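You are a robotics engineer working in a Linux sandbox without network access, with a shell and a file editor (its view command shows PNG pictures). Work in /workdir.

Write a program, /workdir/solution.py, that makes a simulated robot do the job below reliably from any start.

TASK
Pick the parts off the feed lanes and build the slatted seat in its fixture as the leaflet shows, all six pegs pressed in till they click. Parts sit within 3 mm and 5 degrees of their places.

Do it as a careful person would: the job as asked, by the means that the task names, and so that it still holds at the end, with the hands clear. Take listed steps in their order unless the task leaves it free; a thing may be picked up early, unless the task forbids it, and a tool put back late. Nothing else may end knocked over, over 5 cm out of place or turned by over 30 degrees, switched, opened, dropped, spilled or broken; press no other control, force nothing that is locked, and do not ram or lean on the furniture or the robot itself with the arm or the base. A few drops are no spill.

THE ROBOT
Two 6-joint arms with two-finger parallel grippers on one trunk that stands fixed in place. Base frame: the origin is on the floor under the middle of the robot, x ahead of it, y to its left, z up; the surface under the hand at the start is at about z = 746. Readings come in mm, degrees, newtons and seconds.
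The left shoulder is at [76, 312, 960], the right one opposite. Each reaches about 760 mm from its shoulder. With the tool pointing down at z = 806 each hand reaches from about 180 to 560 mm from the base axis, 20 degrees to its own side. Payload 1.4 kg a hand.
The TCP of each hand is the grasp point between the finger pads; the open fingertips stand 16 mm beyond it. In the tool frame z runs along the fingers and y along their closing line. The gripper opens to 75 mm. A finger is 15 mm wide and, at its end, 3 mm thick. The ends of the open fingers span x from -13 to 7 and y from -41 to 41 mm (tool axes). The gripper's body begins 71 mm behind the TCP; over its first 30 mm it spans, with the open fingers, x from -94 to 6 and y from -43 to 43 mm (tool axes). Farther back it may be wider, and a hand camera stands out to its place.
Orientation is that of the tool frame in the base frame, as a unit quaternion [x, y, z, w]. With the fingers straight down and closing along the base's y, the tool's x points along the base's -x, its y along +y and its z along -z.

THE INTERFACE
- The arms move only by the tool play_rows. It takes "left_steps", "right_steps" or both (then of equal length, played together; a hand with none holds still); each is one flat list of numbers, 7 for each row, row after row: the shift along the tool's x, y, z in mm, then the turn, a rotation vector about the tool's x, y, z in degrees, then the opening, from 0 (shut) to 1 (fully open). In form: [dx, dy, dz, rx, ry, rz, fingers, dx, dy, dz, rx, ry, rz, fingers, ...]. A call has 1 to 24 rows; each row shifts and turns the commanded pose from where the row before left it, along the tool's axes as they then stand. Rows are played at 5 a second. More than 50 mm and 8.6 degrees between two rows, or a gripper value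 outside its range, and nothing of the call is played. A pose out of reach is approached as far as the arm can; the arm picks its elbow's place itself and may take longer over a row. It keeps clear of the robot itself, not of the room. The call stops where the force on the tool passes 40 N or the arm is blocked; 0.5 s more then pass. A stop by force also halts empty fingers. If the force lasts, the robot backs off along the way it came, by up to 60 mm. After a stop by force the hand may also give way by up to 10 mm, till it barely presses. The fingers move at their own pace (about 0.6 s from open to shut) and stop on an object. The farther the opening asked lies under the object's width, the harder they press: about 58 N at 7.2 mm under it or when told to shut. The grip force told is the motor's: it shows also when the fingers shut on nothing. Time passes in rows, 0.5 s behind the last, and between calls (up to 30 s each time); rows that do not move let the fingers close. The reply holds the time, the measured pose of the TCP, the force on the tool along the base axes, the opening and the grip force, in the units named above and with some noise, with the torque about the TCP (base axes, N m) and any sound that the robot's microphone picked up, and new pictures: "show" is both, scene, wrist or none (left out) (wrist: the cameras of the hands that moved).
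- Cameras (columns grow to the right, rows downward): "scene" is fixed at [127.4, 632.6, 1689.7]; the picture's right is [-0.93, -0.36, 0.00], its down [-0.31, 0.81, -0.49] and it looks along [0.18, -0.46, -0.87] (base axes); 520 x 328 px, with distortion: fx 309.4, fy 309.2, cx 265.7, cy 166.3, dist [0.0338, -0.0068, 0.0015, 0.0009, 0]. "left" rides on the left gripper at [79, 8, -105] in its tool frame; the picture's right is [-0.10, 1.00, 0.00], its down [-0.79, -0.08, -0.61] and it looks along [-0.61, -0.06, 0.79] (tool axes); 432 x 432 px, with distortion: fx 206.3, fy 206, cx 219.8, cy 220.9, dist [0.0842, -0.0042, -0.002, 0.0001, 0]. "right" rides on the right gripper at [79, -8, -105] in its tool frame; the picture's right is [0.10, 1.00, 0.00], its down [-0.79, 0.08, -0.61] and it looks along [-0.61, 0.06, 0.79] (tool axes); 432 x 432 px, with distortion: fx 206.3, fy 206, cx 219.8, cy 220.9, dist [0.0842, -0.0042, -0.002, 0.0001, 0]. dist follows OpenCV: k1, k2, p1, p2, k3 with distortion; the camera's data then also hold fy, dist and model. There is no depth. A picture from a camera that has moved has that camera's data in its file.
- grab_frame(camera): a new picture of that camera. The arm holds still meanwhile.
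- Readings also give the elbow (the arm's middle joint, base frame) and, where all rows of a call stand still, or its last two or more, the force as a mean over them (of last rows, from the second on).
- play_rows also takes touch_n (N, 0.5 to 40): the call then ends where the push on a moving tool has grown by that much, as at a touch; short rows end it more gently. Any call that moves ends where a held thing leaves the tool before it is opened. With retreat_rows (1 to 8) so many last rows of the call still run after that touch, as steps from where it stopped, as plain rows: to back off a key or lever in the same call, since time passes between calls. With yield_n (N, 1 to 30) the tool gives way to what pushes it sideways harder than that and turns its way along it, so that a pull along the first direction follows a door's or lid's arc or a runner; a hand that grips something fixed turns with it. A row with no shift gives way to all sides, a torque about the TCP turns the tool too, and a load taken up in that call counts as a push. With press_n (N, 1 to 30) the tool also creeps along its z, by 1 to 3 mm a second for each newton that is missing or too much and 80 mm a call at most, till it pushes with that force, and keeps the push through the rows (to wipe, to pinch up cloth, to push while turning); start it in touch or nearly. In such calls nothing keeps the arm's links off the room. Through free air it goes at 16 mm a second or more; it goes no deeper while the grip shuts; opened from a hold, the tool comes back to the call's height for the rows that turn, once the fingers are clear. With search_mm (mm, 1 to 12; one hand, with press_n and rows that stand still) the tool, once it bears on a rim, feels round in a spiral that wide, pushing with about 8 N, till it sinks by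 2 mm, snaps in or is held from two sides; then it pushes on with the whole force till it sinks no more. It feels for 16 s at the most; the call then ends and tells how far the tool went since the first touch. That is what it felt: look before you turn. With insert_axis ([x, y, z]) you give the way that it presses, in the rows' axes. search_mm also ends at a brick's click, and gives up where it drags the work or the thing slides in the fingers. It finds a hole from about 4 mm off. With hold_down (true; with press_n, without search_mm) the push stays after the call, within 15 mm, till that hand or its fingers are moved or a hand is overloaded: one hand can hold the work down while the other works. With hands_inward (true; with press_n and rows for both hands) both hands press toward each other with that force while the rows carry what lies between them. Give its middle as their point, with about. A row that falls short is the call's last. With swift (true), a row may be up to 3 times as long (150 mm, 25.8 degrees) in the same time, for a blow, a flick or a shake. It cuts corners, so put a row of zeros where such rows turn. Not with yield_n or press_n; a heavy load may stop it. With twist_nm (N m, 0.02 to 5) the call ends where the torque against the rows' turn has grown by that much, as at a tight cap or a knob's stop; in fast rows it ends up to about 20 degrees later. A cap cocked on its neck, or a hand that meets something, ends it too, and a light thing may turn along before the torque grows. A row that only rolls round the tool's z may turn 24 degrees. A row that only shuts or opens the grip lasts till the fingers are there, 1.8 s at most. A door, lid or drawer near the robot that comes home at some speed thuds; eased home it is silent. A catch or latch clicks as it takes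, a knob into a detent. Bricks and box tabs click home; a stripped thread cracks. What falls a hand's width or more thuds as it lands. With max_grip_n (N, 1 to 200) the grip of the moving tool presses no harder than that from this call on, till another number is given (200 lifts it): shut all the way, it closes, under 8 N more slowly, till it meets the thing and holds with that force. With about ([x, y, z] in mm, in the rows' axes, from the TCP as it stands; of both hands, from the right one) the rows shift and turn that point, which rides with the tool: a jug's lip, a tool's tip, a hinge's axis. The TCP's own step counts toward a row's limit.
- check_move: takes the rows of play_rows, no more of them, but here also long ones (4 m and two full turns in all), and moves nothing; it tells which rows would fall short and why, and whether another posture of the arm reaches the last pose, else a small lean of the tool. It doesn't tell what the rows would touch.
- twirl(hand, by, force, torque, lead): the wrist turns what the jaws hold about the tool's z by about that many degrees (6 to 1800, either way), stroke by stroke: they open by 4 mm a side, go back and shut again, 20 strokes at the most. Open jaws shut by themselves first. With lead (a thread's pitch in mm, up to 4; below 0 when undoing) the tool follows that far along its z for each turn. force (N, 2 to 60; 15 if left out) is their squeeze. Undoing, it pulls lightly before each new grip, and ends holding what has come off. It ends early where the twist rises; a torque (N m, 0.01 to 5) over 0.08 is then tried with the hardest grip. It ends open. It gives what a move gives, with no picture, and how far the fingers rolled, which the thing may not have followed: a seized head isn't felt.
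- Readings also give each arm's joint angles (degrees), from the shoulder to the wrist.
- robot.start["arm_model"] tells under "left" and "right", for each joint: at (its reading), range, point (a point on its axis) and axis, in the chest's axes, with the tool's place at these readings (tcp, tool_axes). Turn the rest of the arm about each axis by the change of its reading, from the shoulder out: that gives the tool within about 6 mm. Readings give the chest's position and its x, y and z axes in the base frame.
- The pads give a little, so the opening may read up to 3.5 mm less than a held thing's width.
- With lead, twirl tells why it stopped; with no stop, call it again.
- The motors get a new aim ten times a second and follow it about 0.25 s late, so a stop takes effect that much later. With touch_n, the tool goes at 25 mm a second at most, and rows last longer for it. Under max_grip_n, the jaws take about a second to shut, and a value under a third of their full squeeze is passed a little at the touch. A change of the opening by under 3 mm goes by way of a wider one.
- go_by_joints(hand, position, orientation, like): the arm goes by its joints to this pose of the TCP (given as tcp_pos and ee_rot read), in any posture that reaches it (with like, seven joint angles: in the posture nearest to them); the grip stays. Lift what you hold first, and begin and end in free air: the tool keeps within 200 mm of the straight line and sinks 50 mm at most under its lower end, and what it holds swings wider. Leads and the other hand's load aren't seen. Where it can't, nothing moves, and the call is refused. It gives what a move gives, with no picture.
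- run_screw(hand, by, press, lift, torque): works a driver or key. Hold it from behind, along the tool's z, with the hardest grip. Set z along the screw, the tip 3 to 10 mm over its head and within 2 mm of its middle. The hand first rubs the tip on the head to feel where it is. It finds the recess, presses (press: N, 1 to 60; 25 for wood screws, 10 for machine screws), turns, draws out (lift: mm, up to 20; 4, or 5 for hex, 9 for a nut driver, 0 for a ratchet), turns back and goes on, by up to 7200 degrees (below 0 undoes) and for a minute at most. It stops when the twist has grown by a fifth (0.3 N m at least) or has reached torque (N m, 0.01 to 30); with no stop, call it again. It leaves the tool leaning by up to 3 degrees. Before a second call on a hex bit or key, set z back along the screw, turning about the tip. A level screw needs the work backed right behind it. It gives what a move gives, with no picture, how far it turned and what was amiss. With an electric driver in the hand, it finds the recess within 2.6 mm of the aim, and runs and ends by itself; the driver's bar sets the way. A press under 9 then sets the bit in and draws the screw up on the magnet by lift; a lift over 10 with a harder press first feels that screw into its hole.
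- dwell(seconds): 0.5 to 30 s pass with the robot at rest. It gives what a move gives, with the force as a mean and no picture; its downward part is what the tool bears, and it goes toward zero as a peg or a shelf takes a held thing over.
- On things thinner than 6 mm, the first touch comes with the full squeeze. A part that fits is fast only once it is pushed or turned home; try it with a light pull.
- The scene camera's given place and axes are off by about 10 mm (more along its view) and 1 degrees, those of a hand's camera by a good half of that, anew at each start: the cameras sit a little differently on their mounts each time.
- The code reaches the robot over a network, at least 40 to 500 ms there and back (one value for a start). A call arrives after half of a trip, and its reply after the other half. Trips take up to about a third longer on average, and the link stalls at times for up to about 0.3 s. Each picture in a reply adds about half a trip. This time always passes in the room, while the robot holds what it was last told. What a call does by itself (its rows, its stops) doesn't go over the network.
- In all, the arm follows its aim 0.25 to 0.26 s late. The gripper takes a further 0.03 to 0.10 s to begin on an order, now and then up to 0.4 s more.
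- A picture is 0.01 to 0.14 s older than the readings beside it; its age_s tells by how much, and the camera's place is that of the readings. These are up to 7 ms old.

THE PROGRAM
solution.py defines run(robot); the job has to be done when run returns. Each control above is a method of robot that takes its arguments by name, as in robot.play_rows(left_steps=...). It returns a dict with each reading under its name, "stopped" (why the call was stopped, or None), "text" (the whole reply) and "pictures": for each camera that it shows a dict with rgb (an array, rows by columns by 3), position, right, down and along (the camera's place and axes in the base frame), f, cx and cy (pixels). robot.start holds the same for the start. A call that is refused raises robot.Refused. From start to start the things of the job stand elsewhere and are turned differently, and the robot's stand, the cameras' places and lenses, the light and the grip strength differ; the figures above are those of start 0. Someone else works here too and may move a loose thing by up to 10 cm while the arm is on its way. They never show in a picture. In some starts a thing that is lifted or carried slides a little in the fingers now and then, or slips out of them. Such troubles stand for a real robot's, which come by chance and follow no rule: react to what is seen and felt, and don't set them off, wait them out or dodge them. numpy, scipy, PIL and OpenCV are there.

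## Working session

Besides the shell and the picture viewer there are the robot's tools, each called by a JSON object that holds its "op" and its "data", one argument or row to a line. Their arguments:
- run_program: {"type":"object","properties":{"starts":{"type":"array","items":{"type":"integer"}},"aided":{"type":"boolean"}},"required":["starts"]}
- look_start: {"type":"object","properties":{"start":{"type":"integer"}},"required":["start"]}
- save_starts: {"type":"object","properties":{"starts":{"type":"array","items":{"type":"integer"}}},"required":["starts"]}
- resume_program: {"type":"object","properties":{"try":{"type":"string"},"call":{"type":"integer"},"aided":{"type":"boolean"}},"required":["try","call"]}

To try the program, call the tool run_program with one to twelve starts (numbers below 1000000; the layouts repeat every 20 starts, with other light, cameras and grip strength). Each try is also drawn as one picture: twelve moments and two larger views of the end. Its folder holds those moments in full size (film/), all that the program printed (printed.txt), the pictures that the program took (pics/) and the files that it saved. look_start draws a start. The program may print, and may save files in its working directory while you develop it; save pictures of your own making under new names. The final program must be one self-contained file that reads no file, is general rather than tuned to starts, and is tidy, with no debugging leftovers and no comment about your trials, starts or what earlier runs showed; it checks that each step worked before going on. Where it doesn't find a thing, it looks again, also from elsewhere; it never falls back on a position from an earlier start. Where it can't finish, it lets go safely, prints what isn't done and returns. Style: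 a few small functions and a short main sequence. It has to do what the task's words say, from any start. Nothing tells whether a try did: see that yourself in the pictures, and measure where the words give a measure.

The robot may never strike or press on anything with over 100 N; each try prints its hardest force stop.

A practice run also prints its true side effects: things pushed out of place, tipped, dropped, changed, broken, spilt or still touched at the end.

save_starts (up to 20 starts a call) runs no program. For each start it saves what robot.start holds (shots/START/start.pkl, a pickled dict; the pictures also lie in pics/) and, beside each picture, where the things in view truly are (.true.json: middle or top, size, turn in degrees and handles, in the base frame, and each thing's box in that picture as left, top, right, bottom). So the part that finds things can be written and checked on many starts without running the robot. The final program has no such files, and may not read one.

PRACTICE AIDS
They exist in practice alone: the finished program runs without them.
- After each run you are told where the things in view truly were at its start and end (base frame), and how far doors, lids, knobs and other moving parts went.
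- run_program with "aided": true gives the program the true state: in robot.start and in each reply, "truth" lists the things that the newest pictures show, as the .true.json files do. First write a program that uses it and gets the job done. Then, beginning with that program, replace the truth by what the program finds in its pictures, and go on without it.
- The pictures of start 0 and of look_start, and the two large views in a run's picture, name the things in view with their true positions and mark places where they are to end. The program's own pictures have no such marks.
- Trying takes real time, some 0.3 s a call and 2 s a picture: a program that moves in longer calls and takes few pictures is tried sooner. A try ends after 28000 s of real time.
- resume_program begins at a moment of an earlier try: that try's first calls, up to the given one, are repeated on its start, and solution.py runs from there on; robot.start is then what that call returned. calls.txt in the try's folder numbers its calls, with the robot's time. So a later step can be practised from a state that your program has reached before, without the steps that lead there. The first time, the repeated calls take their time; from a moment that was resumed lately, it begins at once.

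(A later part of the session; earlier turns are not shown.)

```bash
cd /workdir; cat src/b_see.py
```

```text
# ---------------------------------------------------------------- seeing

class Thing:
    """A shape with a pose and its covariance. The pose of a held thing is kept in the camera's frame."""

    def __init__(self, kind, shape, at, cov, held=False, support=0.0, samples=0):
        self.kind, self.shape, self.pose, self.cov, self.held = kind, shape, at, cov, held
        self.support, self.samples, self.matched, self.clicked = support, samples, 0, False


class View:
    """A picture, with the pose of its camera in the world and that pose's covariance.

    Colours are balanced on the grey gripper, which fills the middle of the picture's lower edge.
    """

    def __init__(self, picture, camera, cov):
        self.rgb, self.pose, self.cov = picture["rgb"].astype(np.float32), camera, cov
        self.lens = np.array([[picture["f"], 0, picture["cx"]], [0, picture["fy"], picture["cy"]], [0, 0, 1]])
        self.dist = np.array(picture["dist"], float)
        self.smooth = cv2.GaussianBlur(self.rgb, (0, 0), 0.6)
        self.clear = np.zeros(self.rgb.shape[:2], np.float32)
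        self.clear[4:-4, 4:-4] = 1
        red, green, blue = np.moveaxis(self.smooth / unit(self.rgb[-30:, 150:-150].mean((0, 1))) / 3 ** 0.5, 2, 0)
        self.redness = cv2.GaussianBlur((red - green) / (red + green + 20), (0, 0), 1.5).astype(np.float32)
        self.wooden = cv2.blur((red - blue) / (red + blue + 20), (3, 3)) > 0.06

    def project(self, points):
        """Pixels of points given in the camera's frame."""
        depth = np.maximum(points[..., 2], 1)
        x, y = points[..., 0] / depth, points[..., 1] / depth
        r2, (k1, k2, p1, p2) = np.minimum(x * x + y * y, 4), self.dist[:4]
        scale = 1 + k1 * r2 + k2 * r2 * r2
        x, y = x * scale + 2 * p1 * x * y + p2 * (r2 + 2 * x * x), y * scale + p1 * (r2 + 2 * y * y) + 2 * p2 * x * y
        return np.stack([x, y], -1) * np.diag(self.lens)[:2] + self.lens[:2, 2]

    def pixels(self, points):
        return self.project(apply(inv(self.pose), points))

    def rays(self, pixels):
        flat = cv2.undistortPoints(np.vstack([[0.0, 0.0], pixels])[:, None], self.lens, self.dist)[1:, 0]
        return np.c_[flat, np.ones(len(flat))] @ self.pose[:3, :3].T

    def on_level(self, pixels, height):
        rays, eye = self.rays(pixels), self.pose[:3, 3]
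        return eye + rays * (height - eye[2]) / rays[:, 2:]

    def mask_hand(self, mount, opening):
        outline = lambda points: np.round(self.project(apply(inv(mount), points))).astype(np.int32)
        for side in (-1, 1):
            edge = np.vstack([FINGER_ROOT[:1], FINGER_OUTSIDE, FINGER_TIP[::-1], FINGER_BACK, FINGER_ROOT[2:]])
            cv2.fillPoly(self.clear, [outline(finger_line(edge, opening, side))], 0)
        root = outline([[7, y, -52] for y in (-70, 0, 70)])
        cv2.fillPoly(self.clear, [np.vstack([root, [[root[2, 0], 999], [root[0, 0], 999]]]).astype(np.int32)], 0)
        self.clear = cv2.erode(self.clear, np.ones((5, 5)))

    def seen_from(self, thing):
        return thing.pose if thing.held else inv(self.pose) @ thing.pose


def sample(image, pixels):
    pixels = pixels.astype(np.float32)
    flat = pixels.reshape(pixels.shape[0], -1, 2)
    out = cv2.remap(image, flat[..., 0], flat[..., 1], cv2.INTER_LINEAR)
    return out.reshape(pixels.shape[:-1] + image.shape[2:])


def project_edges(view, shape, places, pick=slice(None)):
    """For each place of the shape before the camera: its edge samples, their pixels, outward normals and weights."""
    turn, shift = places[:, :3, :3], places[:, None, :3, 3]
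    along, one, two, corner = shape.along[pick], shape.one[pick], shape.two[pick], (shape.one + shape.two)[pick]
    sight = unit(-shift @ turn - shape.points[pick])
    least, most = np.sort([dot(sight, one), dot(sight, two)], axis=0)
    contour = (least < 0) & (most > 0.08) | ~corner.any(1)
    crease = (least > 0.15) & (corner[:, 2] > 0 if shape.bright else True)
    aside = unit(np.cross(along, sight))
    aside *= np.where(dot(aside, corner) < 0, -1, 1)[..., None]
    points = shape.points[pick] + shape.fillet[pick, None] * (np.where(crease[..., None], unit(corner), aside) - corner)
    at = lambda p: apply(places, p)
    pixels = view.project(at(points))
    step, outward = (view.project(at(points + way)) - pixels for way in (0.5 * along, corner * [0.3, 0.3, 0]))
    normal = unit(step)[..., ::-1] * [1, -1]
    normal *= np.where(dot(outward, normal) < 0, -1, 1)[..., None]
    in_sight = (norm(step, axis=-1) > 0.1) & (at(points)[..., 2] > 15) & (sample(view.clear, pixels) > 0.9)
    return points, pixels, normal, (contour + 0.6 * crease) * in_sight


def rate(view, shape, places, blur, most=160):
    """How well the picture's edges agree with the shape at each of these places before the camera."""
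    image = cv2.GaussianBlur(np.sqrt(view.rgb + 10), (0, 0), blur)
    gx, gy = (cv2.Sobel(image, -1, *order) * blur for order in ((1, 0), (0, 1)))
    pick = np.random.default_rng(0).permutation(len(shape.points))[:most * 3]
    scores = []
    for chunk in np.array_split(places, len(places) // 400 + 1):
        _, pixels, normal, weight = project_edges(view, shape, chunk, pick)
        x, y, nx, ny = sample(gx, pixels), sample(gy, pixels), normal[..., :1], normal[..., 1:]
        across, along = x * nx + y * ny, norm(x * ny - y * nx, axis=-1)
        across = np.maximum(-across.sum(-1), 0) / 3 ** 0.5 if shape.bright else norm(across, axis=-1)
        scores.append(((np.sqrt(across) - np.sqrt(along)) * weight).sum(1) / (weight.sum(1) + 0.08 * len(pick)))
    return np.concatenate(scores)


def find_edges(view, shape, pixels, normal, reach):
    """The offset along each normal to the likeliest edge in the picture, and that edge's strength."""
    steps = np.arange(-int(2.5 * reach + 1.5) - 0.5, int(2.5 * reach + 1.5) + 0.6, 0.5)
    line = pixels[:, None] + normal[:, None] * steps[:, None]
    profile = sum(sample(view.smooth, line + k * normal[:, None, ::-1] * [1, -1]) for k in (-1, 0, 1)) / 3
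    slope, steps = profile[:, 2:] - profile[:, :-2], steps[2:-2]
    slope = np.maximum(-slope.mean(2), 0) if shape.bright else norm(slope, axis=2) / 3 ** 0.5
    before, here, after = slope[:, :-2], slope[:, 1:-1], slope[:, 2:]
    peak = (here >= before) & (here > after) & (here > (12 if shape.bright else 3.5))
    best = (np.arange(len(here)), (peak * np.sqrt(here) * np.exp(-0.5 * (steps / reach) ** 2)).argmax(1))
    fine = 0.25 * (before - after)[best] / np.minimum((before - 2 * here + after)[best], -1e-6)
    return steps[best[1]] + fine, (here * peak)[best]


def match(view, thing, things, reach):
    """Pair the thing's visible edge samples with edges in the picture."""
    place = view.seen_from(thing)
    points, pixels, normal, weight = (a[0] for a in project_edges(view, thing.shape, place[None]))
    index, lifted = np.flatnonzero(weight), points + thing.shape.fillet[:, None] * (thing.shape.one + thing.shape.two)
    for other in things:
        if len(index) and len(other.shape.boxes):
            back = inv(view.seen_from(other))
            index = index[~hidden(other.shape.boxes, back[:3, 3], apply(back @ place, lifted[index]))]
    thing.samples, thing.support, thing.matched = len(index), 0.0, 0
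    if len(index) < 6:
        return None
    offset, strength = find_edges(view, thing.shape, pixels[index], normal[index], reach)
    met = (strength > 0) & (abs(offset) < 0.9)
    thing.support, thing.matched = np.average(met, weights=weight[index] ** 3), met.sum()
    found = pixels[index] + normal[index] * offset[:, None]
    return points[index], found, normal[index], weight[index] * np.minimum(strength / 20, 1)


def linearise(view, place, points, found, normal):
    """The pixel errors of matched samples, and their derivatives by a twist of the thing."""
    error = lambda p: dot(view.project(apply(place, p)) - found, normal)
    now = error(points)
    by_shift = np.array([error(points + 0.01 * axis) - now for axis in np.eye(3)]).T / 0.01
    return now, np.c_[by_shift, np.radians(np.cross(points, by_shift))]


def fit(view, things, reaches=(3, 2, 1.5, 1, 1), scenery=()):
    """Move the camera and the things, each within its covariance, until their edges lie on the picture's."""
    items = [view, *things]
    first, prior = [inv(item.pose) for item in items], [inv(item.cov) for item in items]
    for reach in reaches:
        matches = [match(view, thing, [*things, *scenery], reach) for thing in things]
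        for _ in range(2):
            info, pull = np.zeros((len(items) * 6,) * 2), np.zeros(len(items) * 6)
            for k, item in enumerate(items):
                own = np.arange(6) + 6 * k
                info[np.ix_(own, own)] += prior[k]
                pull[own] += prior[k] @ twist(first[k] @ item.pose)
                if k and matches[k - 1]:
                    place = view.seen_from(item)
                    error, slope = linearise(view, place, *matches[k - 1][:3])
                    slope = np.c_[-slope @ adjoint(inv(place)) * (not item.held), slope]
                    weight, both = matches[k - 1][3] / (1 + (2 * error / reach) ** 2), np.r_[0:6, own]
                    info[np.ix_(both, both)] += slope.T @ (slope * weight[:, None])
                    pull[both] += slope.T @ (weight * error)
            for item, step in zip(items, -np.linalg.solve(info, pull).reshape(-1, 6)):
                item.pose = item.pose @ pose(*step)
    cov = inv(info)
    for k, item in enumerate(items):
        item.cov = cov[6 * k:6 * k + 6, 6 * k:6 * k + 6]
```

```bash
cd /workdir; cat src/c_arm.py
```

```text
# ---------------------------------------------------------------- the arms

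JOINT_RANGE = np.array([[-148, 173], [-88, 118], [22, 175], [-88, 88], [2, 178], [-118, 118]], float)
LINK_MASSES = ((1, (0, 0, 130), 1.3), (2, (-50, 0, 120), 0.9), (3, (0, 0, 40), 0.4), (4, (0, 0, 20), 0.35),
               (5, (8, 0, 70), 0.7))


def joint_axes(side):
    return np.array([(0, 0, -side), (0, 1, 0), (0, 1, 0), (0, 1, 0), (-side, 0, 0), (0, 0, -side)], float)


def link_frames(side, joints):
    """The frame behind each joint and last that of the tool, in the robot's base frame."""
    links = ((60, 300 * side, 960), (20, 0, 0), (0, 0, 264), (-60, 0, 245), (0, 0, 73.7), (0, 0, 0))
    turns = joint_axes(side) * (joints - [0, 0, 0, 0, 90, 0])[..., None]
    steps = poses(np.concatenate([np.broadcast_to(links, turns.shape), turns], -1))
    return list(itertools.accumulate([*np.moveaxis(steps, -3, 0), pose(44, 0, 166.5)], np.matmul))


def solve_joints(side, tools):
    """The joint angles for tool poses in the base frame; beyond reach, the elbow's leaves its range."""
    x, z = tools[..., :3, 0], tools[..., :3, 2]
    wrist = tools[..., :3, 3] - 166.5 * z - 44 * x - [60, 300 * side, 960]
    yaw, out = np.arctan2(wrist[..., 1], wrist[..., 0]), unit(wrist * [1, 1, 0])
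    across = np.cross([0, 0, 1], out)
    pitch = np.arctan2(dot(z, out), z[..., 2]) % (2 * np.pi)
    r, h = dot(wrist, out) - 20 - 73.7 * np.sin(pitch), wrist[..., 2] - 73.7 * np.cos(pitch)
    bend = np.arccos(np.clip((r * r + h * h - 264 ** 2 - 252.2 ** 2) / (2 * 264 * 252.2), -1, 1))
    shoulder = np.arctan2(r, h) - np.arctan2(252.2 * np.sin(bend), 264 + 252.2 * np.cos(bend))
    elbow, unrolled = bend + np.arctan2(60, 245), unit(np.cross(across, z))
    roll = np.arctan2(dot(x, np.cross(z, unrolled)), dot(x, unrolled))
    lean = np.pi / 2 + side * np.arcsin(np.clip(dot(z, across), -1, 1))
    return np.degrees(np.stack([-side * yaw, shoulder, elbow, pitch - shoulder - elbow, lean, -side * roll], -1))


def trunk_gap(readings, opening):
    """How far the hand keeps from the space round the arms' platform, which the robot does not let it enter."""
    sides = [(x, max(opening / 2 + 20.5, 36), -57) for x in (3, -91)] + [(-90, 36, -136), (0, opening / 2 + 3.5, 0)]
    points = apply(readings, [*sides, *np.multiply(sides, [1, -1, 1]), (94, 0, -126)])
    return np.maximum(points[..., 0] - 170, points[..., 2] - 877).min(-1)


def gravity_torques(side, joints):
    frames = np.array(link_frames(side, joints)[:6])
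    axes, moments = np.einsum("jab,jb->ja", frames[:, :3, :3], joint_axes(side)), np.zeros((6, 3))
    for link, centre, mass in LINK_MASSES:
        moments[:link + 1] += (apply(frames[link], centre) - frames[:link + 1, :3, 3]) * mass * 9.81e-3
    return moments[:, 0] * axes[:, 1] - moments[:, 1] * axes[:, 0]


class Calibration:
    """A Kalman filter for where an arm's camera truly is at given joint readings.

    Its state: the base's shift and turn, the joints' offsets, their flex under the arm's weight, the
    camera's shift on its mount, and a rest that only holds near the last posture.
    """
    REST = np.array([1.0, 1.0, 1.0, 0.25, 0.25, 0.25])

    def __init__(self, side, mount):
        self.side, self.mount, self.base, self.joints = side, mount, np.eye(4), np.zeros(6)
        self.state = np.r_[np.zeros(10), 0, 0.03, 0, 0.85, 1.8, 0, np.zeros(12)]
        self.cov = spread(15, 15, 4, 3, 1, 1, 2, 2, 2, 4, 0.01, 0.12, 0.2, 0.4, 0.6, 0.01,
                          1.5, 1.5, 1.5, 0.5, 0.5, 0.5, *self.REST)

    def camera(self, joints, state=None, torques=None):
        s = self.state if state is None else state
        torques = gravity_torques(self.side, joints) if torques is None else torques
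        tool = link_frames(self.side, joints + s[4:10] + s[10:16] * torques)[-1]
        return pose(*s[:3], rz=s[3]) @ self.base @ tool @ self.mount @ pose(*s[16:22] + s[22:])

    def joints_for(self, tools):
        """Roughly the joint readings at which the tool truly has these poses."""
        s = self.state
        tools = inv(pose(*s[:3], rz=s[3]) @ self.base) @ tools @ self.mount @ inv(self.mount @ pose(*s[16:22]))
        return solve_joints(self.side, tools) - s[4:10] - s[10:16] * [0, 11, 5, 0, 0, 0]

    def predict(self, joints):
        """The camera's pose and covariance."""
        keep = 0.9 * np.exp(-norm(joints - self.joints) / 30)
        fade = np.r_[np.ones(22), [keep] * 6]
        self.state, self.joints = self.state * fade, joints
        self.cov = self.cov * np.outer(fade, fade) + spread(*np.zeros(22), *self.REST) * (1 - keep ** 2)
        torques = gravity_torques(self.side, joints)
        self.guess = self.camera(joints, None, torques)
        self.slope = np.array([twist(inv(self.guess) @ self.camera(joints, self.state + 0.01 * axis, torques))
                               for axis in np.eye(28)]).T / 0.01
        return self.guess, self.slope @ self.cov @ self.slope.T

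    def update(self, view):
        before = self.slope @ self.cov @ self.slope.T
        gain = self.cov @ self.slope.T @ inv(before)
        self.state = self.state + gain @ twist(inv(self.guess) @ view.pose)
        self.cov = self.cov - gain @ (before - view.cov) @ gain.T


def told_camera(picture):
    axes = np.array([picture["right"], picture["down"], picture["along"]]).T
    return pose(*picture["position"], *Rotation.from_matrix(axes).as_rotvec(degrees=True))


class Arm:
    """One arm. Its moves take true tool poses in the world frame."""

    def __init__(self, robot, name):
        self.robot, self.name, self.side = robot, name, 1 if name == "left" else -1
        self.load, self.fingers, self.heard = None, 1.0, ""
        self.read(robot.start)
        self.aim, self.lag = self.reading, np.eye(4)
        self.told_mount = inv(self.reading) @ told_camera(robot.start["pictures"][name])
        self.calibration = Calibration(self.side, self.told_mount)

    def read(self, reply):
        turn = Rotation.from_quat(reply[self.name + "_ee_rot"]).as_rotvec(degrees=True)
        self.reading = pose(*reply[self.name + "_tcp_pos"], *turn)
        self.opening, self.reply = reply[self.name + "_grip_width"], reply
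        self.force = np.array(reply[self.name + "_ft_force"])

    @property
    def joints(self):
        return solve_joints(self.side, self.reading)

    @property
    def mount(self):
        return self.calibration.mount

    def tool(self, joints=None):
        return self.calibration.camera(self.joints if joints is None else joints) @ inv(self.mount)

    def held(self):
        """The pose of the load in the tool's frame."""
        return self.mount @ self.load.pose

    def carried(self):
        """The pose of the load in the world."""
        return self.tool() @ self.held()

    def holding(self, at):
        """The tool pose that puts the load at this pose."""
        return at @ inv(self.held())

    def reading_for(self, goal):
        """The pose that the arm reads when its tool truly is at the goal."""
        reading = inv(self.calibration.base) @ goal
        for _ in range(3):
            joints = solve_joints(self.side, reading)
            reading = link_frames(self.side, joints)[-1] @ inv(self.tool(joints)) @ goal
        return reading

    def slack(self, goals, opening=None):
        """The degrees left to the end of a joint's range at each goal, or with an opening the mm to the trunk if less."""
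        joints = self.calibration.joints_for(goals)
        slack = np.minimum(joints - JOINT_RANGE[:, 0], JOINT_RANGE[:, 1] - joints).min(-1)
        return np.minimum(slack, trunk_gap(link_frames(self.side, joints)[-1], opening)) if opening else slack

    def within_reach(self, goal):
        """The goal, with the tool leaning outward as far as the arm needs it to."""
        out = goal[:3, 3] - apply(self.calibration.base, [60, 300 * self.side, 0])
        axis, leans = np.cross(out, [0, 0, 1]) / norm(out[:2]), []
        for angle in range(0, 46, 3):
            leans.append(about(goal[:3, 3], pose(0, 0, 0, *axis * angle)) @ goal)
            if self.slack(leans[-1]) > 4:
                break
        return max(leans, key=self.slack)

    def off_trunk(self, aim):
        """The aim, with the hand leaning away from the trunk as far as it has to."""
        leans = about(aim[:3, 3], poses(grid(*[[0]] * 4, range(16), [0]))) @ aim
        return leans[np.minimum(trunk_gap(leans, max(self.opening, 75 * self.fingers)), 3).argmax()]

    def play(self, path, wait=0, free=True, **options):
        """Play a path of readings. In free air the arm's present lag behind its aim is made up for."""
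        if free:
            self.lag = inv(self.reading) @ self.aim
        rows = []
        for point in path:
            point = self.off_trunk(point @ self.lag)
            step = twist(inv(self.aim) @ point)
            count = int(max(norm(step[:3]) / 45, norm(step[3:]) / 8)) + 1
            points = [between(self.aim, point, k / count) for k in range(count + 1)]
            rows += [[*twist(inv(a) @ b), self.fingers] for a, b in zip(points, points[1:])]
            self.aim = point
        rows += [[0, 0, 0, 0, 0, 0, self.fingers]] * wait
        for k in range(0, len(rows), 24):
            steps = {self.name + "_steps": [float(v) for row in rows[k:k + 24] for v in row]}
            self.read(self.robot.play_rows(**steps, **options))
            self.heard += self.reply["text"]
            stopped = self.reply["stopped"] or "out of reach" in self.reply["text"]
            if stopped:
                self.aim, self.lag = self.reading, np.eye(4)
            if self.load and self.opening < 4:
                kind, self.load = self.load.kind, None
                raise Failed(f"the {kind} slipped out of the fingers")
            if stopped:
                return False
        return True

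    def move(self, *goals, speed=30, **options):
        """Go through the goals in straight lines, at that many mm a row."""
        path, last = [], self.reading
        for goal in map(self.reading_for, goals):
            count = int(norm(goal[:3, 3] - last[:3, 3]) / speed) + 1
            path += [between(last, goal, (k + 1) / count) for k in range(count)]
            last = goal
        return self.play(path, **options)

    def press(self, *goals, speed=3, **options):
        """Aim through goals that lie beyond what the tool touches: the soft joints turn that into a push."""
        path, last = [], self.aim @ inv(self.lag)
        for goal in map(self.reading_for, goals):
            step = twist(inv(last) @ goal)
            count = int(max(norm(step[:3]), 1.5 * norm(step[3:])) / speed) + 1
            path += [between(last, goal, (k + 1) / count) for k in range(count)]
            last = goal
        return self.play(path, free=False, **options)

    def relax(self):
        self.press(self.tool(), speed=6)

    def swing(self, goal):
        """Go to the goal by the joints, starting and stopping softly."""
        change = solve_joints(self.side, self.reading_for(goal)) - self.joints
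        count = int(max(abs(change[:3]).max() / 4, abs(change).max() / 6)) + 2
        shares = (1 - np.cos(np.linspace(0, np.pi, count + 1)[1:])) / 2
        return self.play([link_frames(self.side, self.joints + change * share)[-1] for share in shares])

    def settle(self, goal, within, most=15):
        """Move to the goal, and on in small steps against the joints' friction until the readings agree."""
        for k, share in enumerate((1, 0.7, *[0.45] * 8)):
            miss = twist(inv(self.tool()) @ goal)
            if norm(miss * [1, 1, 1, 1.5, 1.5, 1.5]) < within + 0.25 * k or not self.move(between(self.tool(), goal, share)):
                break
        print("    settled", k, twist(inv(self.tool()) @ goal)) #D
        if norm((goal - self.tool())[:3, 3]) > most:
            raise Failed(f"the {self.name} hand did not get to its place")

    def grip(self, opening, **options):
        wait = 2 + int(abs(opening / 75 - self.fingers) * 4)
        self.fingers = min(opening / 75, 1.0)
        self.play([], wait=wait, free=False, **options)

    def picture(self):
        """A picture taken once the arm is at rest."""
        for _ in range(4):
            picture, before = self.robot.grab_frame(camera=self.name)["pictures"][self.name], self.reading
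            self.reading = told_camera(picture) @ inv(self.told_mount)
            if norm((self.reading - before)[:3, 3]) < 2:
                break
            print("  moved", twist(inv(before) @ self.reading)) #D
        return picture

    def view(self, picture=None, joints=None):
        view = View(picture or self.picture(), *self.calibration.predict(self.joints if joints is None else joints))
        view.mask_hand(self.mount, self.opening)
        return view
```

```bash
cd /workdir; cat src/d_survey.py
```

```text
# ---------------------------------------------------------------- the cell

SLOTS = {"pale slat": [pose(x, 0, 9, rz=90) for x in (-116, 0, 116)],
         "brown slat": [pose(x, 0, 9, rz=90) for x in (-58, 58)],
         "side rail": [pose(0, y, 27) for y in (-90, 90)],
         "cross rail": [pose(x, 0, 31.5, rz=90) for x in (-116, 116)],
         "peg": [pose(x, y, 46) for x in (116, 0, -116) for y in (-90, 90)]}
GROUND = np.array([box(-900, 900, -900, 900, -99, TABLE), box(-151, 151, -160, 160, -99, 0),
                   *(box(x0, x1, *lane, -99, top) for lane in ((-440, -168), (168, 510))
                     for x0, x1, top in ((-171, -146, 70), (-126, -111, 40), (111, 126, 40), (-146, 146, -4)))])
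FACES = poses(grid(*[[0]] * 3, (0, 90, 180, 270), [0], [0]))
RIGID = spread(*[1e-3] * 6)
CARRY = 140
JOLTED = spread(2, 1.5, 2, 3, 1, 0.7)
PEG_SPREAD = spread(3, 3, 1.5, 2.5, 2.5, 0.01)
PEG_BODY = np.array([point for point in grid(*[np.linspace(-8, 8, 7)] * 2, np.arange(-39, 5, 2.7))
                     if norm(point[:2]) < (9 if point[2] > -5 else 4.8)])
NUDGES = poses(grid(*[range(-4, 5, 2)] * 2, *[[0]] * 4))


class Cell:
    """The arms and all that is known to lie on the table."""

    def __init__(self, robot):
        self.robot, self.arms = robot, [Arm(robot, "right"), Arm(robot, "left")]
        self.fixed = [Thing("fixture", FIXTURE, np.eye(4), RIGID), Thing("stand", STAND, np.eye(4), RIGID)]
        self.loose, self.placed, self.rests, self.setbacks = [], [], [], 0

    def things(self, but=None):
        return [thing for thing in self.fixed + self.placed + self.loose if thing is not but]

    def all(self, kind):
        return [thing for thing in self.loose if thing.kind == kind]

    def free_slots(self, kind):
        return [slot for slot in SLOTS[kind] if apart(slot, [thing for thing in self.placed if thing.kind == kind])]

    def missing(self, kind):
        return len(self.all(kind)) < len(self.free_slots(kind))

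    def forget(self, thing):
        self.loose = [other for other in self.loose if other is not thing]

    def unclicked(self):
        return [thing for thing in self.placed if thing.kind == "peg" and not thing.clicked]

    def doubt(self, *shape):
        """Random costs that grow with each step that gained nothing, so that a plan that failed is not made again."""
        return np.random.default_rng(self.setbacks).random(shape) * self.setbacks

    def look(self, arm, reaches=(3, 2, 1.5, 1, 1), view=None):
        """Take a picture, and correct the arm's calibration and the things' poses by it."""
        view = view or arm.view()
        things = self.things() + [arm.load] * bool(arm.load)
        fit(view, [thing for thing in things if thing.kind != "leaflet"], reaches)
        arm.calibration.update(view)
        return view


def apart(at, things, gap=40):
    return all(norm((at - thing.pose)[:3, 3]) > gap for thing in things)


def gaps(boxes, points):
    """The distance from each point to the nearest box, negative inside."""
    beyond = np.maximum(boxes[:, 0] - points[:, None], points[:, None] - boxes[:, 1])
    return (norm(np.maximum(beyond, 0), axis=2) + np.minimum(beyond.max(2), 0)).min(1)


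def room(points, things, enough=12):
    """The free space round each point, counted up to what is enough."""
    flat = points.reshape(-1, 3)
    free = np.full(len(flat), float(enough))
    for boxes, at in [*((part[None], np.eye(4)) for part in GROUND), *((t.shape.boxes, t.pose) for t in things)]:
        local = apply(inv(at), flat)
        near = ((local > boxes.min((0, 1)) - enough) & (local < boxes.max((0, 1)) + enough)).all(1)
        free[near] = np.minimum(free[near], gaps(boxes, local[near]))
    return free.reshape(points.shape[:-1])


def hand_points(arm, opening):
    """Points on the outside of the fingers, the gripper's body and its camera, in the tool frame."""
    points = []
    for z in (16, 12, 7, 1, -6, -14, -23, -32, -38, -44, -54):
        thick = np.interp(-z, (-16, -13, -5, 11, 29, 45, 62), (2.5, 3, 4.3, 7.1, 14.7, 21.3, 23))
        back = np.interp(-z, (-16, -2.5, 10, 26, 38, 44), (-6, -17, -25, -36, -62, -94))
        for x, y in ((7, 0), (7, thick), (back / 2, 0), (back / 2, 0.8 * thick), (back, 0), (back, 0.5 * thick)):
            points += [(x, side * (opening / 2 + y), z) for side in (-1, 1)]
    return np.vstack([points, grid((-94, -60, -27, 6), (-44, -22, 0, 22, 44), (-62, -95, -130)),
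                      grid((61, 77, 94), 8 * arm.side + np.array([-15, 0, 15]), (-106, -123, -140))])


def travel(arm, goal):
    """Go up to the carrying height, over, and stop above the goal."""
    here = arm.tool()
    if here[2, 3] < CARRY - 15:
        arm.move(arm.within_reach(raised(here, CARRY - here[2, 3])))
    arm.swing(arm.within_reach(raised(goal, max(CARRY - goal[2, 3], 0))))


def park(arm):
    goal = arm.calibration.base @ pose(270, 400 * arm.side, 970) @ DOWN
    if norm((goal - arm.tool())[:3, 3]) > 40:
        travel(arm, goal)


def make_way(cell, arm):
    for other in cell.arms:
        if other is not arm:
            park(other)


# ---------------------------------------------------------------- finding the work

def calibrate_mount(arm, pictures):
    """Find the camera's place on the hand from the fingers' outline, which is the same in all pictures."""
    view = View({**pictures[0], "rgb": np.mean([p["rgb"] for p in pictures], axis=0)}, np.eye(4), RIGID)
    shape, steps = finger_shape(arm.opening), np.arange(-12, 12.1, 1.5)
    places = poses(grid(steps, steps, 2 * steps, [0], [0], [0])) @ inv(arm.mount)
    fingers = Thing("fingers", shape, places[rate(view, shape, places, 1.5).argmax()], spread(4, 4, 4, 0.5, 0.5, 0.5), True)
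    fit(view, [fingers], (3, 2, 2, 1.5, 1, 1, 1))
    print("mount", twist(inv(fingers.pose)), fingers.support) #D
    arm.calibration.mount = inv(fingers.pose)


def merit(thing):
    return thing.support * thing.samples / (thing.samples + 20)


def best_fit(view, kind, shape, places, cov, blur=1.2, reaches=(3, 2, 1.5, 1, 1), tries=3, scenery=()):
    """Fit a thing from the best rated of these places in the world, and return the best fit."""
    places, results = inv(view.pose) @ places, []
    for index in np.argsort(-rate(view, shape, places, blur))[:tries]:
        results.append(Thing(kind, shape, places[index], cov, True))
        fit(view, results[-1:], reaches, scenery)
    best = max(results, key=merit)
    return Thing(kind, shape, view.pose @ best.pose, cov, False, best.support, best.samples)


def refind(view, thing, places, cov, scenery):
    """Move the thing to one of these places, if it fits the view clearly better there than where it is."""
    here = view.pose @ view.seen_from(thing)
    stays = best_fit(view, thing.kind, thing.shape, here[None], thing.cov, scenery=scenery)
    moved = best_fit(view, thing.kind, thing.shape, places, cov, scenery=scenery)
    print("  refind", thing.kind, twist(inv(here) @ moved.pose), round(merit(stays), 2), round(merit(moved), 2), "JUMP" * int(merit(moved) > merit(stays) + 0.13)) #D
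    if merit(moved) > merit(stays) + 0.13:
        thing.pose, thing.cov = inv(view.pose) @ moved.pose if thing.held else moved.pose, cov


def plate_contrast(view, places):
    """How much brighter the fixture's blocks are than its plate, if it lay at each of these places."""
    grey = view.smooth.min(2)
    at = lambda points: view.project(apply(inv(view.pose) @ places, points))
    blocks = np.vstack([FIXTURE.boxes.mean(1), grid((-100, -50, 50, 100), (-146, 146), [8])])
    white = sample(cv2.blur(cv2.dilate(grey, np.ones((5, 5))), (5, 5)), at(blocks))
    dark = sample(grey * view.clear, at(grid(range(-120, 121, 40), range(-90, 91, 45), [0])))
    return white.mean(1) - np.where(dark > 0, dark, 130).mean(1)


def spot_fixture(view):
    places = poses(grid(range(250, 560, 10), range(-120, 220, 10), (730, 750, 770), [0], [0], range(-16, 17, 4)))
    score, steps = plate_contrast(view, places), np.arange(-8, 9, 4)
    for _ in range(4):
        best = places[score.argmax()]
        score[norm((places - best)[:, :2, 3], axis=1) < 21] = -np.inf
        near = best @ poses(grid(steps, steps, 2 * steps, steps / 2, steps / 2, steps / 2))
        near = near[np.argsort(-plate_contrast(view, near))[:3000]]
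        found = best_fit(view, "fixture", FIXTURE, near, spread(20, 20, 20, 4, 4, 4), 2, (5, 4, 3, 2, 1.5, 1, 1), 4)
        if found.support > 0.66 and found.samples > 150:
            return found.pose
    return None


def find_fixture(arm):
    """Look over the table for the fixture, and put the world frame on it. Returns the view, placed in that frame."""
    for x, y, z in ((290, 70, 990), (370, 70, 970), (220, 0, 990), (290, 220, 990)):
        arm.swing(pose(x, y * arm.side, z) @ DOWN)
        view = arm.view()
        seen = spot_fixture(view)
        if seen is not None:
            arm.calibration.base = inv(pose(*seen[:2, 3], 750))
            view.pose, view.cov = inv(seen) @ view.pose, spread(1, 1, 1, 0.2, 0.2, 0.2)
            return view
    raise Failed("the fixture was not found")


def calibrate(cell, arm):
    """Find the fixture, and calibrate the arm and its camera on views of it."""
    first, joints, shots = find_fixture(arm), arm.joints, []
    for goal in (pose(-30, 60 * arm.side, 170), pose(-10, 20 * arm.side, 140, rz=-75 * arm.side),
                 pose(-45, 200 * arm.side, 190, rx=15), pose(-45, 120 * arm.side, 150, rx=-15)):
        arm.swing(arm.within_reach(goal @ DOWN))
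        shots.append((arm.picture(), arm.joints))
    calibrate_mount(arm, [picture for picture, _ in shots])
    arm.calibration.predict(joints)
    arm.calibration.update(first)
    for shot in shots:
        cell.look(arm, (4, 3, 2, 1.5, 1, 1), arm.view(*shot))


def lowest_edge(shape, at):
    corners = apply(at, shape.corners)
    return corners[np.argsort(corners[:, 2])[:2]]


def lane_pose(shape, x, y, roll=45):
    """Where a part lies in V-shaped rests whose bottom is at that y."""
    return pose(*[x, y, 20] - lowest_edge(shape, pose(rx=roll)).mean(0), rx=roll)


def in_lane(part):
    """Whether the part lies top up in the rests of a lane."""
    ends = lowest_edge(part.shape, part.pose)
    return abs(ends[:, 2] - 20).max() < 6 and np.ptp(ends[:, 1]) < 15 and abs(part.pose[2, 2] - 0.7) < 0.15


def redness_of(view, part):
    pixels = view.pixels(apply(part.pose, [[x, 0, part.shape.size[2] / 2] for x in range(-70, 71, 10)]))[None]
    return np.median(np.append(sample(view.redness, pixels)[sample(view.clear, pixels) > 0], 0))


def spot_parts(view, side):
    """Fits of all kinds of parts to what this view shows of the lane at that side, each with its score."""
    places, found = grid(range(-12, 13, 6), side * np.arange(170, 540, 2.0)), []
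    for kind in ("pale slat", "side rail", "cross rail"):
        trials = np.array([lane_pose(SHAPES[kind], *place) for place in places])
        score = rate(view, SHAPES[kind], inv(view.pose) @ trials, 1.2)
        for _ in range(7):
            best = score.argmax()
            score[abs(places[:, 1] - places[best, 1]) < 20] = -np.inf
            part = best_fit(view, kind, SHAPES[kind], trials[[best]], spread(4, 3, 3, 1.5, 0.7, 0.7))
            red, (aside, _, depth) = redness_of(view, part), view.seen_from(part)[:3, 3]
            if red > 0.11 and kind == "pale slat":
                part.kind, part.shape = "brown slat", SHAPES["brown slat"]
            if merit(part) > 0.68 and red > 0.01 and (red > 0.11) == (part.kind == "brown slat"):
                found.append((merit(part) - 0.3 * abs(aside) / depth, part))
    return found


def spot_leaflet(view):
    places = poses(grid(range(240, 420, 8), range(-200, 200, 12), [TABLE], [0], [0], range(-18, 19, 6))) @ pose(ry=-63)
    return best_fit(view, "leaflet", LEAFLET, places, spread(2, 10, 10, 4, 1, 2), 3, (6, 4, 3, 2, 1.5, 1))


def covered(view, points, things):
    """Whether one of the points is hidden behind one of the things."""
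    points = np.vstack([view.pose[:3, 3], points])
    return any(hidden(thing.shape.boxes, *np.split(apply(inv(thing.pose), points), [1])).any() for thing in things)


def in_sight(view, points, things):
    """Whether the view shows all these points, and from near by."""
    near = norm(points[0] - view.pose[:3, 3]) < 400
    return near and sample(view.clear, view.pixels([points])).min() > 0.9 and not covered(view, points, things)


def head_missing(view, peg, things):
    """Whether the view shows that there is no peg's head where this one's should be."""
    head = peg.pose[:3, 3] + grid((-3, 3), (-3, 3), [0])
    return sample(view.redness, view.pixels([head])).max() < 0.05 and in_sight(view, head, things)


def landing(view, pixel, gap, things):
    """The first point on the pixel's ray that comes that near to anything."""
    ray = view.pose[:3, 3] + unit(view.rays([pixel])) * np.arange(60, 600, 1.5)[:, None]
    return ray[np.argmax(room(ray, things) < gap)]


def accounted_for(view, mask, things, kinds):
    """Those pixels of the mask in which the nearest thing is of one of these kinds."""
    eye, ends = view.pose[:3, 3], view.pose[:3, 3] + view.rays(np.argwhere(mask)[:, ::-1])
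    things = [thing for thing in things if thing.kind != "stand"]
    depths = [free_sight(thing.shape.boxes + np.array([[-2], [2]]) * (thing.kind in kinds),
                         apply(inv(thing.pose), eye), apply(inv(thing.pose), ends)) for thing in things]
    known = mask.copy()
    known[mask] = np.array([False] + [thing.kind in kinds for thing in things])[np.argmin([np.full(len(ends), 900), *depths], 0)]
    return known


def votes_of(view, colour, things, kinds):
    """A map from -1 to 1 of how much the view has of a colour, which counts little on known things of these kinds."""
    return np.float32(np.where(accounted_for(view, colour * view.clear > 0, things, kinds), 0.25, colour) * view.clear)


def red_cover(view, votes, places):
    """How well a peg at each of these places would fill a red patch of the view."""
    pixels = view.pixels(apply(places, PEG_BODY))
    return sample(votes, pixels).mean(1) * np.sqrt(norm(pixels - pixels.mean(1, keepdims=True), axis=2).mean(1))


def lying_peg(head, maps, things):
    """Search for the pose of a peg that lies with its head about there and best fills the red patches of the views."""
    maps, rng = [pair for pair in maps if in_sight(pair[0], head[None], things)], np.random.default_rng(0)
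    places = np.array([pose(*head, rz=turn) @ pose(ry=tilt) for turn in range(0, 360, 6) for tilt in (60, 72, 84)])
    for size in (4, 4, 3, 2, 1, 0):
        free = room(apply(places, [[0, 0, 0], [0, 0, -37]]), things, 16)
        score = sum(red_cover(*pair, places) for pair in maps) - abs(free - [9, 4]) @ [0.15, 0.15]
        steps = size * rng.normal(size=(400, 6)) * [1, 1, 1, 2, 2, 0]
        places = np.tile(places[np.argsort(-score)[:20]], (20, 1, 1)) @ poses(steps)
    return places[:3]


def spot_pegs(view, votes, maps, things):
    """Fits of a standing or lying peg to each dark red patch of the view that the things do not account for."""
    red, pegs = np.uint8((votes > 0.42) & (view.smooth[..., 1] < 140)), []
    thickness = cv2.GaussianBlur(cv2.distanceTransform(red, cv2.DIST_L2, 5), (0, 0), 1.5)
    for pixel in np.argwhere((thickness > 1) & (thickness == cv2.dilate(thickness, np.ones((15, 15)))))[:, ::-1]:
        hit, standing, fits = landing(view, pixel, 0, things)[None], view.on_level([pixel], TABLE + 40)[0], []
        if norm(standing - view.pose[:3, 3]) > 400:
            continue
        if not covered(view, standing, things) and room(standing - [0, 0, 30], things) > 2:
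            fits.append(best_fit(view, "peg", PEG, pose(*standing) @ NUDGES, PEG_SPREAD, scenery=things))
        printed = any(gaps(t.shape.boxes, apply(inv(t.pose), hit)) < 4 for t in things if t.kind == "leaflet")
        if not printed and not any(merit(peg) > 0.6 for peg in fits):
            places = lying_peg(landing(view, pixel, 9, things), maps, things)
            fits.append(best_fit(view, "peg", PEG, places, PEG_SPREAD / 3, scenery=things))
        pegs += sorted(((merit(peg) * (0.85 + 0.15 * peg.pose[2, 2]), peg) for peg in fits), key=lambda fit: fit[0])[-1:]
    return pegs


def add_pegs(cell, views, least):
    """Add the missing pegs, as far as these views show them with at least that score and agree on them."""
    things = cell.things()
    maps = [(view, votes_of(view, np.clip(view.redness / 0.06 - 1, -1, 1), things, ("brown slat", "peg"))) for view in views]
    for score, peg in sorted((fit for pair in maps for fit in spot_pegs(*pair, maps, things)), key=lambda fit: -fit[0]):
        new = apart(peg.pose, [other for other in cell.things() if other.kind == "peg"], 14)
        if score > least and new and cell.missing("peg") and not any(head_missing(view, peg, cell.things()) for view in views):
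            cell.loose.append(peg)
            print("peg", round(score, 2), twist(peg.pose)) #D


def wood_votes(maps, points):
    return sum(sample(votes, view.pixels(points)) for view, votes in maps)


def wood_cover(shape, places, maps, body):
    """How well a part at each of these places would fill a strip of wood, up to that strip's ends."""
    beyond = wood_votes(maps, apply(places, grid((-0.6, -0.54, 0.54, 0.6), [0], [0]) * shape.size))
    return wood_votes(maps, apply(places, body)).mean(1) - 0.3 * beyond.clip(0).mean(1)


def stray_places(shape, maps, things, rng, count=30000):
    """Random poses of a part that run through spots where the views agree on wood, the best first."""
    spots = grid(range(-200, 300, 8), range(-480, 560, 8), range(0, 90, 10))
    spots = spots[np.argsort(-wood_votes(maps, spots.reshape(-1, 9, 3)).ravel())[:3000]]
    spots = rng.choice(spots[np.argsort(room(spots, things) < 4, kind="stable")[:600]], count)
    places = poses(np.c_[spots, np.zeros((count, 2)), rng.uniform(0, 180, count)])
    places = places @ poses(rng.normal(size=(count, 6)) * [0, 0, 0, 0, 8, 0])
    places = places @ poses(rng.uniform(-1, 1, (count, 6)) * [120, 0, 0, 180, 0, 0])
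    return places[np.argsort(-wood_cover(shape, places, maps, grid(np.linspace(-120, 120, 8), [0], [0])))]


def narrow_down(shape, places, maps, things, rng, sizes, count):
    """Search on from the best of these places, in ever smaller random steps, for the poses that suit the views."""
    body = grid(np.linspace(-0.47, 0.47, 10), (-0.35, 0.35), (-0.3, 0.3)) * shape.size
    for size in sizes:
        steps = size * rng.normal(size=(count, 6)) * [4, 0.7, 0.9, 3, 0.5, 0.4]
        places = np.vstack([places, rng.choice(places, count) @ poses(steps)])
        free = room(apply(places, body), things)
        score = (wood_cover(shape, places, maps, body) + 0.5 * free.clip(max=0).mean(1) - 0.03 * free.min(1).clip(5)
                 + sum(rate(view, shape, inv(view.pose) @ places, 1 + size / 2, 50) for view, _ in maps))
        places = places[np.argsort(-score)[:count // 30]]
    return places


def fit_to_views(kind, at, views, things):
    """Fit a part to all these views. Returns the evidence for it, and the part."""
    part, fits = Thing(kind, SHAPES[kind], at, JOLTED), []
    for view in views * 2:
        fits.append(Thing(kind, part.shape, inv(view.pose) @ part.pose, part.cov + JOLTED / 6, True))
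        fit(view, fits[-1:], scenery=things)
        part.pose, part.cov = view.pose @ fits[-1].pose, fits[-1].cov
    matched, part.samples = np.sum([(one.matched, one.samples) for one in fits[len(views):]], axis=0)
    part.support = matched / (part.samples + 1)
    sunk = (room(apply(part.pose, part.shape.corners), things) + 1.5).clip(max=0).sum()
    return matched - 0.4 * part.samples + 5 * sunk, part


def spot_stray(kind, views, things, rng):
    """The best fit of a part, in any pose, to wood that the things do not account for."""
    maps = [(view, votes_of(view, np.where(view.wooden, 1, -1), things, [*SLOTS, "leaflet"])) for view in views]
    places = stray_places(SHAPES[kind], maps, things, rng)[:2000]
    middles = places[None, :, :3, 3]
    maps.sort(key=lambda pair: norm(middles - pair[0].pose[:3, 3]) / (sample(pair[0].clear, pair[0].pixels(middles)).mean() + 0.1))
    line = narrow_down(SHAPES[kind], places, maps[:4], things, rng, (4, 4, 3), 900)[0]
    places = line @ poses(grid(range(-90, 91, 4), [0], [0], (-20, -10, 0, 10, 20), [0], [0]))
    fits = [fit_to_views(kind, at, [view for view, _ in maps[:4]], things) for face in FACES
            for at in narrow_down(SHAPES[kind], places @ face, maps[:4], things, rng, (2, 2, 1, 1), 240)[::4]]
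    print("stray", kind, [int(fit[0]) for fit in fits], *[(twist(p.pose), round(merit(p), 2)) for p in [max(fits, key=lambda fit: fit[0])[1]]]) #D
    return max(fits, key=lambda fit: fit[0])[1]


def add_stray(cell, kind, views, least):
    """Search the views for a part that lies astray, look down on both its ends, and add it if all the views agree."""
    rng = np.random.default_rng(cell.setbacks)
    part = spot_stray(kind, views, cell.things(), rng)
    if merit(part) < 0.35:
        return
    for x, y, _ in apply(part.pose, [[-90, 0, 0], [90, 0, 0]]):
        arm = cell.arms[int(part.pose[1, 3] > -50)]
        make_way(cell, arm)
        travel(arm, pose(x + 15, y, CARRY + 10) @ DOWN)
        views = views + [cell.look(arm)]
    part = spot_stray(kind, views, cell.things(), rng)
    print("! stray", kind, twist(part.pose), merit(part), _true(cell, part)) #D
    if merit(part) > least:
        cell.loose.append(part)


def survey(cell, arm, shift):
    """Look over the arm's feed lane and add the parts in it, then look over its half of the table. Returns the views."""
    make_way(cell, arm)
    views = []
    for y in (335, 215, 50) if arm.side > 0 else (-370, -270, -90):
        travel(arm, pose(-45 + shift, y + shift, 190, rx=15) @ DOWN)
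        views.append(cell.look(arm, (4, 3, 2, 1.5, 1, 1)))
    parts = [fit for view in views[:2] for fit in spot_parts(view, arm.side)] if any(map(cell.missing, SHAPES)) else []
    for score, part in sorted(parts, key=lambda fit: -fit[0]):
        if apart(part.pose, cell.loose) and cell.missing(part.kind):
            cell.loose.append(part)
            cell.rests.append(lowest_edge(part.shape, part.pose)[:, 1].mean())
            print("part", part.kind, round(score, 2), round(merit(part), 2), twist(part.pose), cell.rests[-1]) #D
    for x, y, turn, lean in ((170, 90, 0, 20), (170, 270, 0, 20), (215, 270, 100, 0)):
        travel(arm, pose(x + shift, (y - 2 * shift) * arm.side, 150, rz=turn * arm.side) @ DOWN @ pose(ry=-lean))
        views.append(cell.look(arm, (5, 4, 3, 2, 1.5, 1, 1)))
    return views


def take_stock(cell):
    """Find all that is still to be built in, looking again from elsewhere while something is missing."""
    for shift, least in ((0, 0.52), (25, 0.48), (-25, 0.42)):
        if not any(map(cell.missing, SLOTS)):
            return
        views = [view for arm in cell.arms for view in survey(cell, arm, shift)]
        if not cell.all("leaflet"):
            leaflet = max(map(spot_leaflet, views[3::6]), key=merit)
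            cell.loose += [leaflet] * int(merit(leaflet) > 0.5)
            print("leaflet", twist(leaflet.pose @ pose(ry=63)), merit(leaflet)) #D
        for kind in filter(cell.missing, SHAPES):
            add_stray(cell, kind, views, least + 0.18)
        if cell.missing("peg"):
            add_pegs(cell, views, least)
        print("stock", [len(cell.all(kind)) - len(cell.free_slots(kind)) for kind in SLOTS]) #D
```

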